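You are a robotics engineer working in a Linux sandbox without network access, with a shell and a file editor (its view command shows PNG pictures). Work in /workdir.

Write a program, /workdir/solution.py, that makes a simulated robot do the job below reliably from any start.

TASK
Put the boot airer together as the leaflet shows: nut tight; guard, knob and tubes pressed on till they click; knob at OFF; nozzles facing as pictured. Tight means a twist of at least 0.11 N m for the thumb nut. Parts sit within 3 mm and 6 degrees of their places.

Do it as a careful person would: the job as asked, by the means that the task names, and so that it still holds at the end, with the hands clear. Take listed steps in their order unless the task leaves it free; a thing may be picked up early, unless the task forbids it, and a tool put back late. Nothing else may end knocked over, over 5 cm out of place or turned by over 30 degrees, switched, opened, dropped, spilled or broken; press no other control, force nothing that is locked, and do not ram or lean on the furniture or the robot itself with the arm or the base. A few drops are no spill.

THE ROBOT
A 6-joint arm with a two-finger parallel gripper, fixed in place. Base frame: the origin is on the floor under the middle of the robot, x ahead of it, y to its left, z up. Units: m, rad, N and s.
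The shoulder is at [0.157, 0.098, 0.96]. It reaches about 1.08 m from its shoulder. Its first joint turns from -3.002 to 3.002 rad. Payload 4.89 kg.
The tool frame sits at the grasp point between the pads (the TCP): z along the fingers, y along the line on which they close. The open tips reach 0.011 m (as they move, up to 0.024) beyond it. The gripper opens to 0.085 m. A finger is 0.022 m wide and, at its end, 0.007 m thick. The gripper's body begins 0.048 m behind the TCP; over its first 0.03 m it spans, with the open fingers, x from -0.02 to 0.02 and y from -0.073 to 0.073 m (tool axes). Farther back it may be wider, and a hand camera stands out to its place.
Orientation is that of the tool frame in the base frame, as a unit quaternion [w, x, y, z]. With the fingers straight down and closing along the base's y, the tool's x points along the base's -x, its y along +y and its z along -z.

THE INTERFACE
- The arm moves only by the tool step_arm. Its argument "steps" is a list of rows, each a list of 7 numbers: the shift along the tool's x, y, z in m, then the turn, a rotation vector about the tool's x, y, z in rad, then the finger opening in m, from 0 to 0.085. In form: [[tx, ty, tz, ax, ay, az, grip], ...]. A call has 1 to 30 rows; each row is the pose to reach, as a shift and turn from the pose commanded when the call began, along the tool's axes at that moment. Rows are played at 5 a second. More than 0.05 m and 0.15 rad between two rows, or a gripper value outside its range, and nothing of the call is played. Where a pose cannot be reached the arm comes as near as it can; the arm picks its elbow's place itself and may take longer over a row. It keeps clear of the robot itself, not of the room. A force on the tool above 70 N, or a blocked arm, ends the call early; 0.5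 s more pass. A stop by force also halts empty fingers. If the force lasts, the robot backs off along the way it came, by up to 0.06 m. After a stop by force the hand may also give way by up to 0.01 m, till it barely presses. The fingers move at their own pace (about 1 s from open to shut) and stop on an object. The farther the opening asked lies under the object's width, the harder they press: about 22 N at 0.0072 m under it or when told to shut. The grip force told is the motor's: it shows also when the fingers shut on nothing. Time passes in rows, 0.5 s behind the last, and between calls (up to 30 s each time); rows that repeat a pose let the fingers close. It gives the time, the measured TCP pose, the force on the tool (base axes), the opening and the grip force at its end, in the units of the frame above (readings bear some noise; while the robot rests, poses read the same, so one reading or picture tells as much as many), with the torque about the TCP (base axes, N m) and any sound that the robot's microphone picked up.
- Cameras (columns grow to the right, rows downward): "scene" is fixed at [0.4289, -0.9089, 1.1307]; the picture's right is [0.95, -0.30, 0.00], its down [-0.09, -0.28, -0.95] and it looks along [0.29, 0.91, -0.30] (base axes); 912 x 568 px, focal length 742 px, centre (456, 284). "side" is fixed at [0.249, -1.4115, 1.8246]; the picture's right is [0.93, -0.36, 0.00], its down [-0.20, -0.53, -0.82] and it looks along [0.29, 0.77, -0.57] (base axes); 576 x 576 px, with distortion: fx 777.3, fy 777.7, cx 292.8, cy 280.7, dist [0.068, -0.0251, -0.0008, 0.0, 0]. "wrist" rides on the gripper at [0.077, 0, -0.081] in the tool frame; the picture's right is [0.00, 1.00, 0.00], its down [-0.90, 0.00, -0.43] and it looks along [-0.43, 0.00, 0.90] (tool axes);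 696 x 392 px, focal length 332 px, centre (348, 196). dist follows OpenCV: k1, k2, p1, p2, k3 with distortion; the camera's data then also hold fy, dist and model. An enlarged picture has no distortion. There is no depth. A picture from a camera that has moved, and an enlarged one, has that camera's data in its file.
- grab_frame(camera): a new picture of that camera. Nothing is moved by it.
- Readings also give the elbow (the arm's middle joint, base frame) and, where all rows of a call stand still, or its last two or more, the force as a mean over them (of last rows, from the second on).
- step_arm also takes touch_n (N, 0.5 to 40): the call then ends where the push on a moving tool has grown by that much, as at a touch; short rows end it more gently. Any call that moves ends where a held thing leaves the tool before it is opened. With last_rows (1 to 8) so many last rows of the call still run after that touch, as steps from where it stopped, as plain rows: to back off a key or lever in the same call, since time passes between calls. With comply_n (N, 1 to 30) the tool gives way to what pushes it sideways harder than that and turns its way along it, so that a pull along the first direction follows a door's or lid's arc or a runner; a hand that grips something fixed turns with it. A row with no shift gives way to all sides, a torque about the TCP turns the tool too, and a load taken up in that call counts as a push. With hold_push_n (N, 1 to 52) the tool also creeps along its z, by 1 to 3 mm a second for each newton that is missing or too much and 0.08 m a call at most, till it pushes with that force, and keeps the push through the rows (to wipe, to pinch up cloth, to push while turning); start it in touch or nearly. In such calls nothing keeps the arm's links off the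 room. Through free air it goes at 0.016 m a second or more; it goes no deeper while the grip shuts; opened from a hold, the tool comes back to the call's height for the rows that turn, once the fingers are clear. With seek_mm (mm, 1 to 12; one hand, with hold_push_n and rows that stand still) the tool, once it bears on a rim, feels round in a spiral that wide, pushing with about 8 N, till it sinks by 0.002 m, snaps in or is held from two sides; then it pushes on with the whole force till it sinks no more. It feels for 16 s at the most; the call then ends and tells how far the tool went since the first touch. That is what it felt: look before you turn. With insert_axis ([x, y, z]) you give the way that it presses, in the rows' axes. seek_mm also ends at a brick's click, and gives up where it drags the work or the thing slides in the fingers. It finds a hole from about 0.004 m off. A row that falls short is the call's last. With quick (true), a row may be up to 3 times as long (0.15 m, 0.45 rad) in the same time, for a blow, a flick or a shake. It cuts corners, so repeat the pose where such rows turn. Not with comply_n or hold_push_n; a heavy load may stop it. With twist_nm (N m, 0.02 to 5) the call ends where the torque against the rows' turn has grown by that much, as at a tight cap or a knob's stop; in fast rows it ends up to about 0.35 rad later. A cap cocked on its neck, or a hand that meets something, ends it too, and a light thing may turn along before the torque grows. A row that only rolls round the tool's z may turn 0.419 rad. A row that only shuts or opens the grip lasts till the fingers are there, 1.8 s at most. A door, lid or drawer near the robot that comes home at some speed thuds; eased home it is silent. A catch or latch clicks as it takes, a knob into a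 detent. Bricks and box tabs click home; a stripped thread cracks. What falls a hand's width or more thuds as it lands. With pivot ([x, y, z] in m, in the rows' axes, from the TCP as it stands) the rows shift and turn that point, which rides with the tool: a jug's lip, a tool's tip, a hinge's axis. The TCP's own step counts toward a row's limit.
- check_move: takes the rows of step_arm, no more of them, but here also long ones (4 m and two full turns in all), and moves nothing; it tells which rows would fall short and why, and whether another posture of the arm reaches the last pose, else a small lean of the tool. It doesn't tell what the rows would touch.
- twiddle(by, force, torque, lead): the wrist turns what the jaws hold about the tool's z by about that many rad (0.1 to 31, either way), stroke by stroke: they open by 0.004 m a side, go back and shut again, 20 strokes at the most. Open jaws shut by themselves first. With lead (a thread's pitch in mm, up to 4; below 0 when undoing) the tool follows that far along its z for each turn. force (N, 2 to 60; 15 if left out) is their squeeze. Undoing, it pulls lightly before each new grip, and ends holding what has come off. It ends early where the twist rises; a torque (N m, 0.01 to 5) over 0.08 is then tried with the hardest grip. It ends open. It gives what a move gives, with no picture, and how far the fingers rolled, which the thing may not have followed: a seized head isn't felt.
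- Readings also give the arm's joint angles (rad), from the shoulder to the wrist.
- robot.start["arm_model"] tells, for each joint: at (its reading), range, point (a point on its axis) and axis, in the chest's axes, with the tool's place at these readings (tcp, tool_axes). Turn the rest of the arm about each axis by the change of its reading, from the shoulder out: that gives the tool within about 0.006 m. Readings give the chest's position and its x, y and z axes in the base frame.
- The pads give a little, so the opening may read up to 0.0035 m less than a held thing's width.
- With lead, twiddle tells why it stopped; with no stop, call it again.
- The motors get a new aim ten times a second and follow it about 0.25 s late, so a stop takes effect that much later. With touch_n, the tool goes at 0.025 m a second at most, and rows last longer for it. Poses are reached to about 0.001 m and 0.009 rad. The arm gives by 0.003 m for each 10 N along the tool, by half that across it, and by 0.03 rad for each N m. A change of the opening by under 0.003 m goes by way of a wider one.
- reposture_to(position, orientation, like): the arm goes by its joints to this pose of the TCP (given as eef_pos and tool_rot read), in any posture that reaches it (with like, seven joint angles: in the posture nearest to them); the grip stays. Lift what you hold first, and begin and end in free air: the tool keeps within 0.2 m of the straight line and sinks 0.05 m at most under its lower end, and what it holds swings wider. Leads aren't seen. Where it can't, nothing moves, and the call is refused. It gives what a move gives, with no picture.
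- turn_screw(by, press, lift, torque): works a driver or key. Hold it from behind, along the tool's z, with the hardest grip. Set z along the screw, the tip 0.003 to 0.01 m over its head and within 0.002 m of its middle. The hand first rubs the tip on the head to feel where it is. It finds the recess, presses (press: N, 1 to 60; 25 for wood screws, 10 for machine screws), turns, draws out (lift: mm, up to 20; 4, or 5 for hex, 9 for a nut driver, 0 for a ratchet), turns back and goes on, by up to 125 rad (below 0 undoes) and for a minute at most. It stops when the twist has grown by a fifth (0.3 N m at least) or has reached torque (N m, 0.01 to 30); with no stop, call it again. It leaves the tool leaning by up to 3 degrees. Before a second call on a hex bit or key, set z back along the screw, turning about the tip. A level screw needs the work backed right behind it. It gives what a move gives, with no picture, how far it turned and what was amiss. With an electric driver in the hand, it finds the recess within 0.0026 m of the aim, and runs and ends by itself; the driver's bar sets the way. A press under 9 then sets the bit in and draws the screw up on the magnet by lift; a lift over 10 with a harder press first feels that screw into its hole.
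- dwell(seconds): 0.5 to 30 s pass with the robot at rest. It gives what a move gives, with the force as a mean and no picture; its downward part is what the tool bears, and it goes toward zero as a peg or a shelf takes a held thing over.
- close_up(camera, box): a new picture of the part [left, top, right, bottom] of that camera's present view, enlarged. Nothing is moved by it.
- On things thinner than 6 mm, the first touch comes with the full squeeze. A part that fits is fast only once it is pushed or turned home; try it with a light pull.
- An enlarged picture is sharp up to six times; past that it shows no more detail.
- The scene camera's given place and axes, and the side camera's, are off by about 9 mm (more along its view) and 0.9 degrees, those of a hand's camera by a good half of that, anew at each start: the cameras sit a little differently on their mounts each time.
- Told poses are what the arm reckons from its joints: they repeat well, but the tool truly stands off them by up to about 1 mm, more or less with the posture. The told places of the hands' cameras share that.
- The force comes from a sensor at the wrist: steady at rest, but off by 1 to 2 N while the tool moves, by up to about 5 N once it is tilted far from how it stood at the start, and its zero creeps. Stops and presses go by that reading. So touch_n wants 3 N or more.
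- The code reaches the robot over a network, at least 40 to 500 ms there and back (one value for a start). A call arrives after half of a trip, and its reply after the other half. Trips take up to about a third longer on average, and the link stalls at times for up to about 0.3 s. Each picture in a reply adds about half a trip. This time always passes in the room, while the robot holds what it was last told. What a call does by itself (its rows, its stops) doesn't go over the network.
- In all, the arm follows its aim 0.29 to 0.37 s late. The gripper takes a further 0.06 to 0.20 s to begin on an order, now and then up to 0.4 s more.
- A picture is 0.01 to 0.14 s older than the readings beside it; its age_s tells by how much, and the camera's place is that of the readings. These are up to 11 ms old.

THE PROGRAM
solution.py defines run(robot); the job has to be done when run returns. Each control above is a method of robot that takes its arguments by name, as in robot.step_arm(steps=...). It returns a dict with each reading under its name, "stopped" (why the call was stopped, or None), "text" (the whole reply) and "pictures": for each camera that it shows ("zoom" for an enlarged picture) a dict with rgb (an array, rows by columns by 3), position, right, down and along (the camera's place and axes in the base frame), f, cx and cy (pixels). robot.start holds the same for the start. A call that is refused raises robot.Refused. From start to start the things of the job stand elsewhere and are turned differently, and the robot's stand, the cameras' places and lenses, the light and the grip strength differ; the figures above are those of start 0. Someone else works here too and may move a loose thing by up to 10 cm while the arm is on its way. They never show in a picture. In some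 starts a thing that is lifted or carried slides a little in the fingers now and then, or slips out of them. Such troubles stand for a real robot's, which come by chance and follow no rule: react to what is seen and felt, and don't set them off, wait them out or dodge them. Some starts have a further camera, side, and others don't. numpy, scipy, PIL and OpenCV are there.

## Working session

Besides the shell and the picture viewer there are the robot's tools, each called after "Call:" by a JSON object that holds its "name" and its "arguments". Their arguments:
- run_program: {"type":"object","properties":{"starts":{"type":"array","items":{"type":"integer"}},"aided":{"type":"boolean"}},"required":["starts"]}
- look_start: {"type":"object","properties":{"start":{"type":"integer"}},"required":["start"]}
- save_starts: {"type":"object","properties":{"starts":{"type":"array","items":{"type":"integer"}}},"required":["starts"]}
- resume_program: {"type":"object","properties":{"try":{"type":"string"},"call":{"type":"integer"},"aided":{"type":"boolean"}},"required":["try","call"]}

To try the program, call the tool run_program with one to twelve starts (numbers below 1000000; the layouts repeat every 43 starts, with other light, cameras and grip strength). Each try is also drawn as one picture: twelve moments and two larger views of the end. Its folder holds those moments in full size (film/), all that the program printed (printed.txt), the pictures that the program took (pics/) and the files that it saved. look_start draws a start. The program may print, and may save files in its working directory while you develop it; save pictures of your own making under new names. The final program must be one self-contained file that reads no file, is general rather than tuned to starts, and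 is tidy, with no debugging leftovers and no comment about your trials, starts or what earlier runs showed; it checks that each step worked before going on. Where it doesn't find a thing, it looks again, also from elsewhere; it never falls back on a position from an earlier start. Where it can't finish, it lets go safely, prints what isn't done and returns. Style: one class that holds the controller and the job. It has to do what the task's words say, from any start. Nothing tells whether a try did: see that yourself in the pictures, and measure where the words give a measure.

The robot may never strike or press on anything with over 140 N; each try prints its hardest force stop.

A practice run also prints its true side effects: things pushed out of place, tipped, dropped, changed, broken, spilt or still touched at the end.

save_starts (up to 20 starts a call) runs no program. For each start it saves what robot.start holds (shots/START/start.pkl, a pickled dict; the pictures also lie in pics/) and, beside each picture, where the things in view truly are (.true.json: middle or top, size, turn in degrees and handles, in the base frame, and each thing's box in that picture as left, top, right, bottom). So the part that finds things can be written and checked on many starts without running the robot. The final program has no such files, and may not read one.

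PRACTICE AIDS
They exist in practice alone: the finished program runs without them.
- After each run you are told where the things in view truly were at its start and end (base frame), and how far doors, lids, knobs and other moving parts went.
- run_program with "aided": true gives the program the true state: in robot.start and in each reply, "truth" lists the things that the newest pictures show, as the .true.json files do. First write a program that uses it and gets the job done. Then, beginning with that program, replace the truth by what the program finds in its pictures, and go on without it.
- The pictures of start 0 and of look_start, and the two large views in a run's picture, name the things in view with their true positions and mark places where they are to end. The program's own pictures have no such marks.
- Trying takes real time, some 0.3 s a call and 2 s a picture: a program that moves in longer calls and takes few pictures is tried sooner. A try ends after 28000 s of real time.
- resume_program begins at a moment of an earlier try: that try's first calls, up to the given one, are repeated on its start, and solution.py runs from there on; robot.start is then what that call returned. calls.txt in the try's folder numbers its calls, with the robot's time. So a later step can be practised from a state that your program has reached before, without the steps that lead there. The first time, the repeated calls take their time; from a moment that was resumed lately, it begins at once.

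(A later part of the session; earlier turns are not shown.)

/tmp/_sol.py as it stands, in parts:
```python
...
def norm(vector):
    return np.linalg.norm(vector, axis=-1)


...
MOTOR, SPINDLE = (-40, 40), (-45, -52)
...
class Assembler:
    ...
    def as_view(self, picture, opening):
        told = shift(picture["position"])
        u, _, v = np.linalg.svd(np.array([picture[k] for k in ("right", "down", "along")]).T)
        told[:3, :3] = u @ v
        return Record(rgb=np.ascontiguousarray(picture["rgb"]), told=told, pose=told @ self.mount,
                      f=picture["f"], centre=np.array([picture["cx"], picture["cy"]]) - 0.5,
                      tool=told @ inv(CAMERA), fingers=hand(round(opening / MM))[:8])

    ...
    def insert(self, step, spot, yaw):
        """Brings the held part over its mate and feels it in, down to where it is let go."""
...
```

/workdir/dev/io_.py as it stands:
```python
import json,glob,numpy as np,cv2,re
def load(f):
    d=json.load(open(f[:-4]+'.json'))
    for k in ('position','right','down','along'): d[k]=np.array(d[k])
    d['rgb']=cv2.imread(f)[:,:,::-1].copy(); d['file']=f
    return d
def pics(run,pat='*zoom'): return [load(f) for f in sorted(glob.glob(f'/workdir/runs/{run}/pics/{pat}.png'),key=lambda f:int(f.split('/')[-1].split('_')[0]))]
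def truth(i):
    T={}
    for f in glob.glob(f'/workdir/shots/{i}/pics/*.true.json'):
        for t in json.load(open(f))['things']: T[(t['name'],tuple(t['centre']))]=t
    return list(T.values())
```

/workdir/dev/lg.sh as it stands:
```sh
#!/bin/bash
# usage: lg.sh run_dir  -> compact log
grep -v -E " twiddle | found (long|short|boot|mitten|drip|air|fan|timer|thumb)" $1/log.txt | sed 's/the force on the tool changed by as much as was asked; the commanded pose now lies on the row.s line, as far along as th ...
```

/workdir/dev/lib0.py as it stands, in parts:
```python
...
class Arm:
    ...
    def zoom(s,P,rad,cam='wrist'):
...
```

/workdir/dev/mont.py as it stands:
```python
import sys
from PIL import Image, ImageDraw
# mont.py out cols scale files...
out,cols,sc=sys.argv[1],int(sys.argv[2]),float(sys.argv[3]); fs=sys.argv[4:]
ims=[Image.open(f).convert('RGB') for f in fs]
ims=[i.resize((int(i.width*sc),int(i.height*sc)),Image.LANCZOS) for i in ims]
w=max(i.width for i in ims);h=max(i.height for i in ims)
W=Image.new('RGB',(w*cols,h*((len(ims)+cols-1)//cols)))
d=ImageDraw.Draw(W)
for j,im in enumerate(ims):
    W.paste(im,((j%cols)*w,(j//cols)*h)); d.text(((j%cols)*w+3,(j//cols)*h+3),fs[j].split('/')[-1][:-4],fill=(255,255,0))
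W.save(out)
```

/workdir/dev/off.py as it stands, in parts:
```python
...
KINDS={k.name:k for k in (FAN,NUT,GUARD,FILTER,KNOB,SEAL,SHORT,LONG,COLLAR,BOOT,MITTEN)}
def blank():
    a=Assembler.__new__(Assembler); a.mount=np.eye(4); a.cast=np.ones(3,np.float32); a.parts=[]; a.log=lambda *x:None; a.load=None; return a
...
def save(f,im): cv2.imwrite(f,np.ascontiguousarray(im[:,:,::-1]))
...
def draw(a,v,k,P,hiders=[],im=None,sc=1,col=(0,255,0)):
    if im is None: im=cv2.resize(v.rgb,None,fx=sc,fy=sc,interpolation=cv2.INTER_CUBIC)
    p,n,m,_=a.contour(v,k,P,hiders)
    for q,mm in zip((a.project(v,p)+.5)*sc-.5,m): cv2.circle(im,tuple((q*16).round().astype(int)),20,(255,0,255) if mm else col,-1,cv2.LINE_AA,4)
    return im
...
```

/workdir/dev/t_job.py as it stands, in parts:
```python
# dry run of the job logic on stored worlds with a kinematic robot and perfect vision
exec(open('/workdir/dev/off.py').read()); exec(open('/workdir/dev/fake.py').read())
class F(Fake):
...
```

View /tmp/m.png

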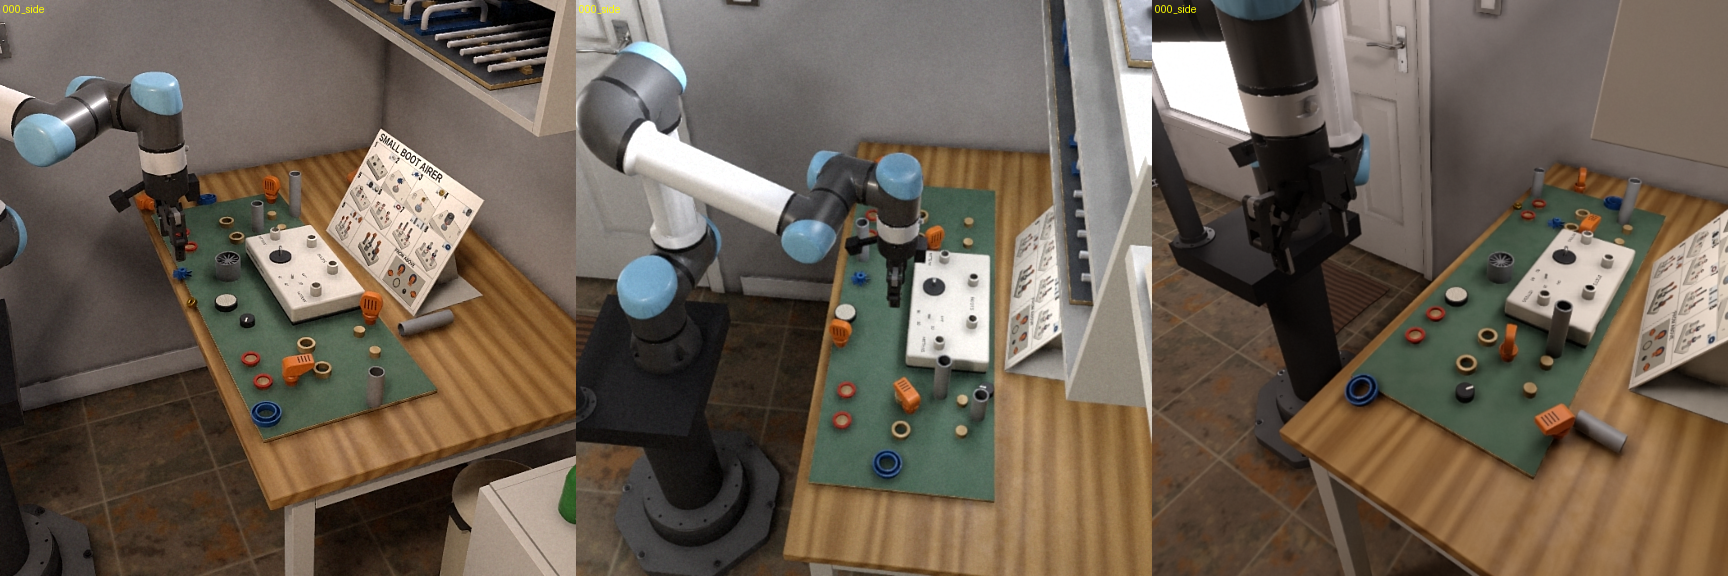

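```bash
cd /workdir; cat > /tmp/a.py <<'E'
import sys; sys.path.insert(0,'/workdir/dev')
from io_ import *
from scipy.optimize import least_squares
np.set_printoptions(precision=3,suppress=True)
def cam(s,name='side'):
    d=load(f'/workdir/shots/{s}/pics/000_{name}.png'); T=json.load(open(f'/workdir/shots/{s}/pics/000_{name}.true.json'))['things']
    c=np.array([t for t in truth(s) if t['name']=='heater base'][0]['centre']); c[2]=.75
    K=np.array([[d['f'],0,d['cx']],[0,d.get('fy',d['f']),d['cy']],[0,0,1]]); D=np.array(d.get('dist',[0]*5),float)
    T=[t for t in T if t['name'] in('seal ring','thumb nut','timer knob','drip collar','air filter','fan wheel')]
    key=[k for k in T[0] if 'box' in k][0]
    P=np.array([t['centre'] for t in T])-c; U=np.array([np.reshape(t[key],(2,2)).mean(0) for t in T])
    A=np.array([d['right'],d['down'],d['along']]).T; e=d['position']-c
    def un(x): return A@cv2.Rodrigues(x[:3])[0], e+x[3:]
    def er(x):
        R,p=un(x); q=cv2.projectPoints((P-p)@R,np.zeros(3),np.zeros(3),K,D)[0][:,0]
        return np.r_[(q-U).ravel()/.7,x[:3]/.012,x[3:]/.008]
    r=least_squares(er,np.zeros(6),loss='soft_l1'); R,p=un(r.x); print(s,r.x,np.abs(r.fun).mean())
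    return p,lambda u:R@np.r_[cv2.undistortPoints(np.array([[u]],float),K,D)[0,0],1]
A=0;b=0;L=[]
C={s:cam(s) for s in (0,19,7,14,8)}
for s,u in {0:(538,135),19:(490,398),7:(439,138)}.items():
    p,f=C[s]; r=f(u); r/=np.linalg.norm(r); M=np.eye(3)-np.outer(r,r); A=A+M; b=b+M@p; L.append((M,p))
x=np.linalg.solve(A,b); print(x,[M@(x-p) for M,p in L])
def at(s,u,z): p,f=C[s]; r=f(u); return p+r*(z-p[2])/r[2]
print('table far-left front corner',at(19,(284,143),-.01),at(7,(400,164),-.01),at(14,((935-768)*1.5,(1210-1152)*1.5),-.01),at(8,(198*1.5,(817-768)*1.5),-.01))
print('skirting foot',at(19,(200,297),-.75),at(0,(60,405),-.75))
E
python3 /tmp/a.py
```

```text
0 [-0.003  0.002 -0.008  0.002  0.002 -0.   ] 0.5499059175562873Traceback (most recent call last):
  File "/tmp/a.py", line 20, in <module>
    C={s:cam(s) for s in (0,19,7,14,8)}
         ~~~^^^
  File "/tmp/a.py", line 11, in cam
    P=np.array([t['centre'] for t in T])-c; U=np.array([np.reshape(t[key],(2,2)).mean(0) for t in T])
                                                                   ~^^^^^
KeyError: 'box'
```

```bash
cd /workdir; sed -i "s/    key=\[k for k in T\[0\].*/    T=[t for t in T if 'box' in t]; key='box'/" /tmp/a.py; python3 /tmp/a.py
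```

```text
0 [-0.003  0.002 -0.008  0.002  0.002 -0.   ] 0.5499059175562873
19 [-0.004 -0.003  0.005 -0.002  0.004 -0.002] 0.7399409892557255
7 [-0.004  0.003 -0.002 -0.008  0.007 -0.003] 0.4831404769939944
14 [ 0.005  0.011  0.004  0.     0.    -0.003] 0.3440511094255069
8 [-0.006  0.003 -0.005 -0.001  0.002 -0.006] 0.42970879868787537
[ 0.128 -0.588  0.6  ] [array([ 0.001, -0.005, -0.008]), array([-0.   ,  0.003,  0.002]), array([-0.001,  0.002,  0.006])]
table far-left front corner [-0.282  0.624 -0.01 ] [-0.296  0.613 -0.01 ] [-0.283  0.617 -0.01 ] [-0.3    0.605 -0.01 ]
skirting foot [-0.602  0.622 -0.75 ] [-0.611  0.613 -0.75 ]
```

```bash
cd /workdir
cat > dev/shots.py <<'E'
"""shots.py run cols n n n ... : montage of shots with the fitted outline"""
exec(open('/workdir/dev/off.py').read())
run=sys.argv[1]; cols=int(sys.argv[2]); ns=[int(x) for x in sys.argv[3:]]
fs=sorted(glob.glob(f'/workdir/runs/{run}/pics/*zoom.png'),key=lambda f:int(f.split('/')[-1].split('_')[0]))
F=[]
if os.path.exists(f'/workdir/runs/{run}/fits.pkl'):
    with open(f'/workdir/runs/{run}/fits.pkl','rb') as f:
        while True:
            try: F.append(pickle.load(f))
            except EOFError: break
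a=blank(); ims=[]
for n in ns:
    r=[x for x in F if abs(n) in x['views']]
    if r: a.mount=r[-1]['mount']
    v=a.as_view(load(fs[abs(n)-1]),r[-1]['width'] if r else .085); im=v.rgb.copy()
    if r and n>0: draw(a,v,KINDS[r[-1]['kind']],r[-1]['pose'],im=im)
    cv2.putText(im,f"{abs(n)} {r[-1]['tag'] if r else ''}",(5,20),0,.6,(255,255,0),2); ims.append(im)
while len(ims)%cols: ims.append(ims[0]*0)
m=np.vstack([np.hstack(ims[i:i+cols]) for i in range(0,len(ims),cols)])
if m.shape[1]>1500: m=cv2.resize(m,None,fx=1500/m.shape[1],fy=1500/m.shape[1],interpolation=cv2.INTER_AREA)
save('/tmp/m.png',m)
E
export OMP_NUM_THREADS=1; python3 dev/shots.py 012_start5 3 -131 -132 -133 -140 -141 -136 -59 -83 -160; ls -l --time-style=full-iso runs/011_start{0,19}/pics/{000_scene,040_zoom}.png runs/012_start{5,17}/pics/{000_scene,040_zoom}.png runs/012_start17/pics/464_zoom.png runs/012_start5/pics/1351_zoom.png runs/012*/log.txt | awk '{print $7,$9}'
```

```text
00:00:00.000000000 runs/011_start0/pics/000_scene.png
00:00:00.000000000 runs/011_start19/pics/000_scene.png
15:22:38.886513478 runs/012_start17/log.txt
00:00:00.000000000 runs/012_start17/pics/000_scene.png
00:00:00.000000000 runs/012_start17/pics/040_zoom.png
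00:00:00.000000000 runs/012_start17/pics/464_zoom.png
16:06:17.089512753 runs/012_start5/log.txt
00:00:00.000000000 runs/012_start5/pics/000_scene.png
00:00:00.000000000 runs/012_start5/pics/040_zoom.png
00:00:00.000000000 runs/012_start5/pics/1351_zoom.pngls: cannot access 'runs/011_start0/pics/040_zoom.png': No such file or directory
ls: cannot access 'runs/011_start19/pics/040_zoom.png': No such file or directory
```

View /tmp/m.png

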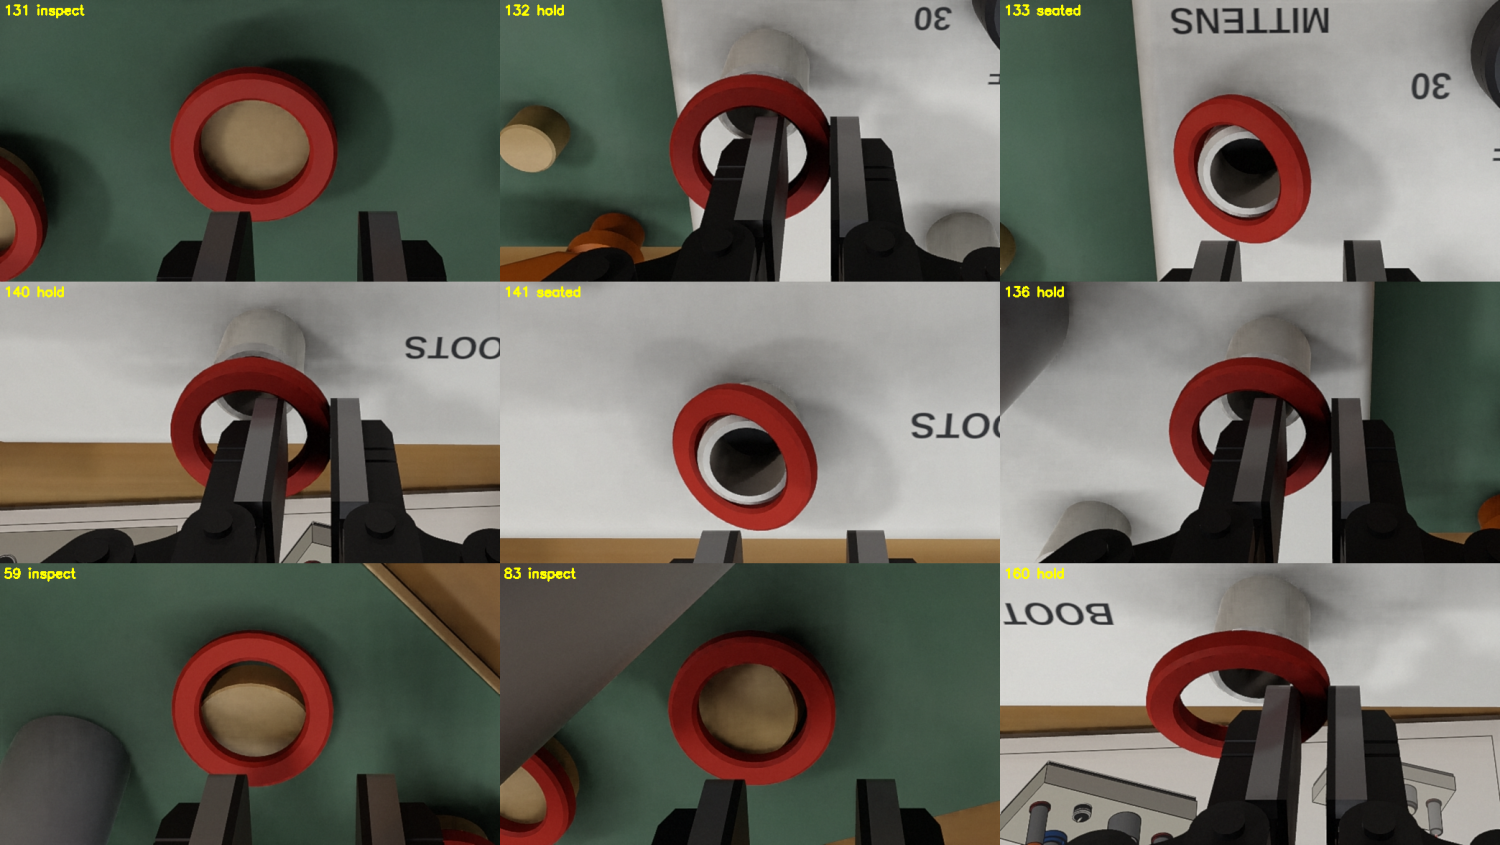

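```bash
cd /workdir; export OMP_NUM_THREADS=1; cat dev/fake.py dev/t_job.py dev/t_find.py; ls /tmp/w*.pkl; python3 dev/shots.py 011_start6 2 7 8; cp /tmp/m.png /tmp/m1.png;  python3 dev/shots.py 011_start18 2 12 13; python3 dev/mont.py /tmp/m.png 1 1 /tmp/m1.png /tmp/m.png
```

```text
# kinematic stand-in for the robot: checks row limits, gives stored pictures
class Fake:
    class Refused(Exception): pass
    def __init__(s,i):
        s.start=pickle.load(open(f'/workdir/shots/{i}/start.pkl','rb')); q=s.start['tool_rot']
        s.T=shift(s.start['eef_pos']); s.T[:3,:3]=Rotation.from_quat([*q[1:],q[0]]).as_matrix(); s.t=0; s.w=.085
    def rep(s):
        q=Rotation.from_matrix(s.T[:3,:3]).as_quat()
        return {'stopped':None,'clock':round(s.t,1),'eef_pos':s.T[:3,3].round(4),'tool_rot':np.round([q[3],*q[:3]],3),'gripper_width':s.w,'joint angles':posture(s.T)}
    def step_arm(s,steps,**k):
        assert len(steps)<=30; T0=s.T; P=np.eye(4)
        for r in steps:
            N=shift(r[:3])@turn(r[3:6]); assert norm(N[:3,3]-P[:3,3])<=.05 and norm(rotvec(inv(P)@N))<=.15,(r,); P=N; s.t+=.2
        s.T=T0@P; s.t+=.8; s.w=r[6]; return s.rep()
    def close_up(s,camera,box):
        p=dict(s.start['pictures']['wrist']); C=s.T@CAMERA; p.update(position=C[:3,3],right=C[:3,0],down=C[:3,1],along=C[:3,2]); return {'pictures':{'zoom':p}}
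# dry run of the job logic on stored worlds with a kinematic robot and perfect vision
exec(open('/workdir/dev/off.py').read()); exec(open('/workdir/dev/fake.py').read())
class F(Fake):
    def rep(s):
        r=super().rep(); r.update(heard='snap',text='',grip_force=0,contact_force=0,ft_torque=0)
        if s.held: r['gripper_width']=s.w+.008
        return r
    held=False
    def step_arm(s,steps,**k):
        if not any(steps[0][:6]) and len(steps)==2 and steps[0][6]!=s.w: s.held=steps[0][6]<s.w
        return super().step_arm(steps,**k)
    def twiddle(s,**k): r=s.rep(); r['stopped']='tight'; r['text']='tight'; return r
def dry(W,s=0):
    a=Assembler(F(s)); out=[]
    def log(*w):
        if w[0]=='SETBACK' or (w[0]=='plan' and (w[2]>5 or w[4]=='aside')): out.append(' '.join(map(str,w[1:])))
    a.log=log; a.keep=lambda *x:None; a.refit=lambda part,start,*x:(start,1.0)
    def gb():
        a.base,L,P=W; a.board=a.base; a.leaflet=moved(L,LEAFLET_STAND)
        a.parts=[Record(kind=KINDS[n],pose=a.settled(KINDS[n],p,9,4),seat=None) for n,p in P]
    a.get_bearings=gb; a.survey=lambda:None; t=time.time()
    with contextlib.redirect_stdout(io.StringIO()) as o: a.work()
    return f'{time.time()-t:.0f}s sim {a.robot.t:.0f}',out,o.getvalue()[-60:].strip()
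if __name__=='__main__':
    os.chdir('/tmp')
    for s in STARTS[int(sys.argv[1])::2]: print(s,*dry(pickle.load(open(f'/tmp/w{s}.pkl','rb')),s),flush=True)
exec(open('/workdir/dev/off.py').read())
for s in STARTS[int(sys.argv[1])::2]:
    t=time.time(); a,V=world(s); print(s,len(a.parts),'leaflet' if a.L is None else '',f'{time.time()-t:.0f}s',compare(a,truth(s)),[k.name for k,n in STOCK if sum(p.kind is k for p in a.parts)<n],flush=True)
    pickle.dump((a.base,a.L,[(p.kind.name,p.pose) for p in a.parts]),open(f'/tmp/w{s}.pkl','wb'))
/tmp/w0.pkl
/tmp/w1.pkl
/tmp/w12.pkl
/tmp/w13.pkl
/tmp/w17.pkl
/tmp/w18.pkl
/tmp/w19.pkl
/tmp/w2.pkl
/tmp/w3.pkl
/tmp/w4.pkl
/tmp/w6.pkl
/tmp/w7.pkl
```

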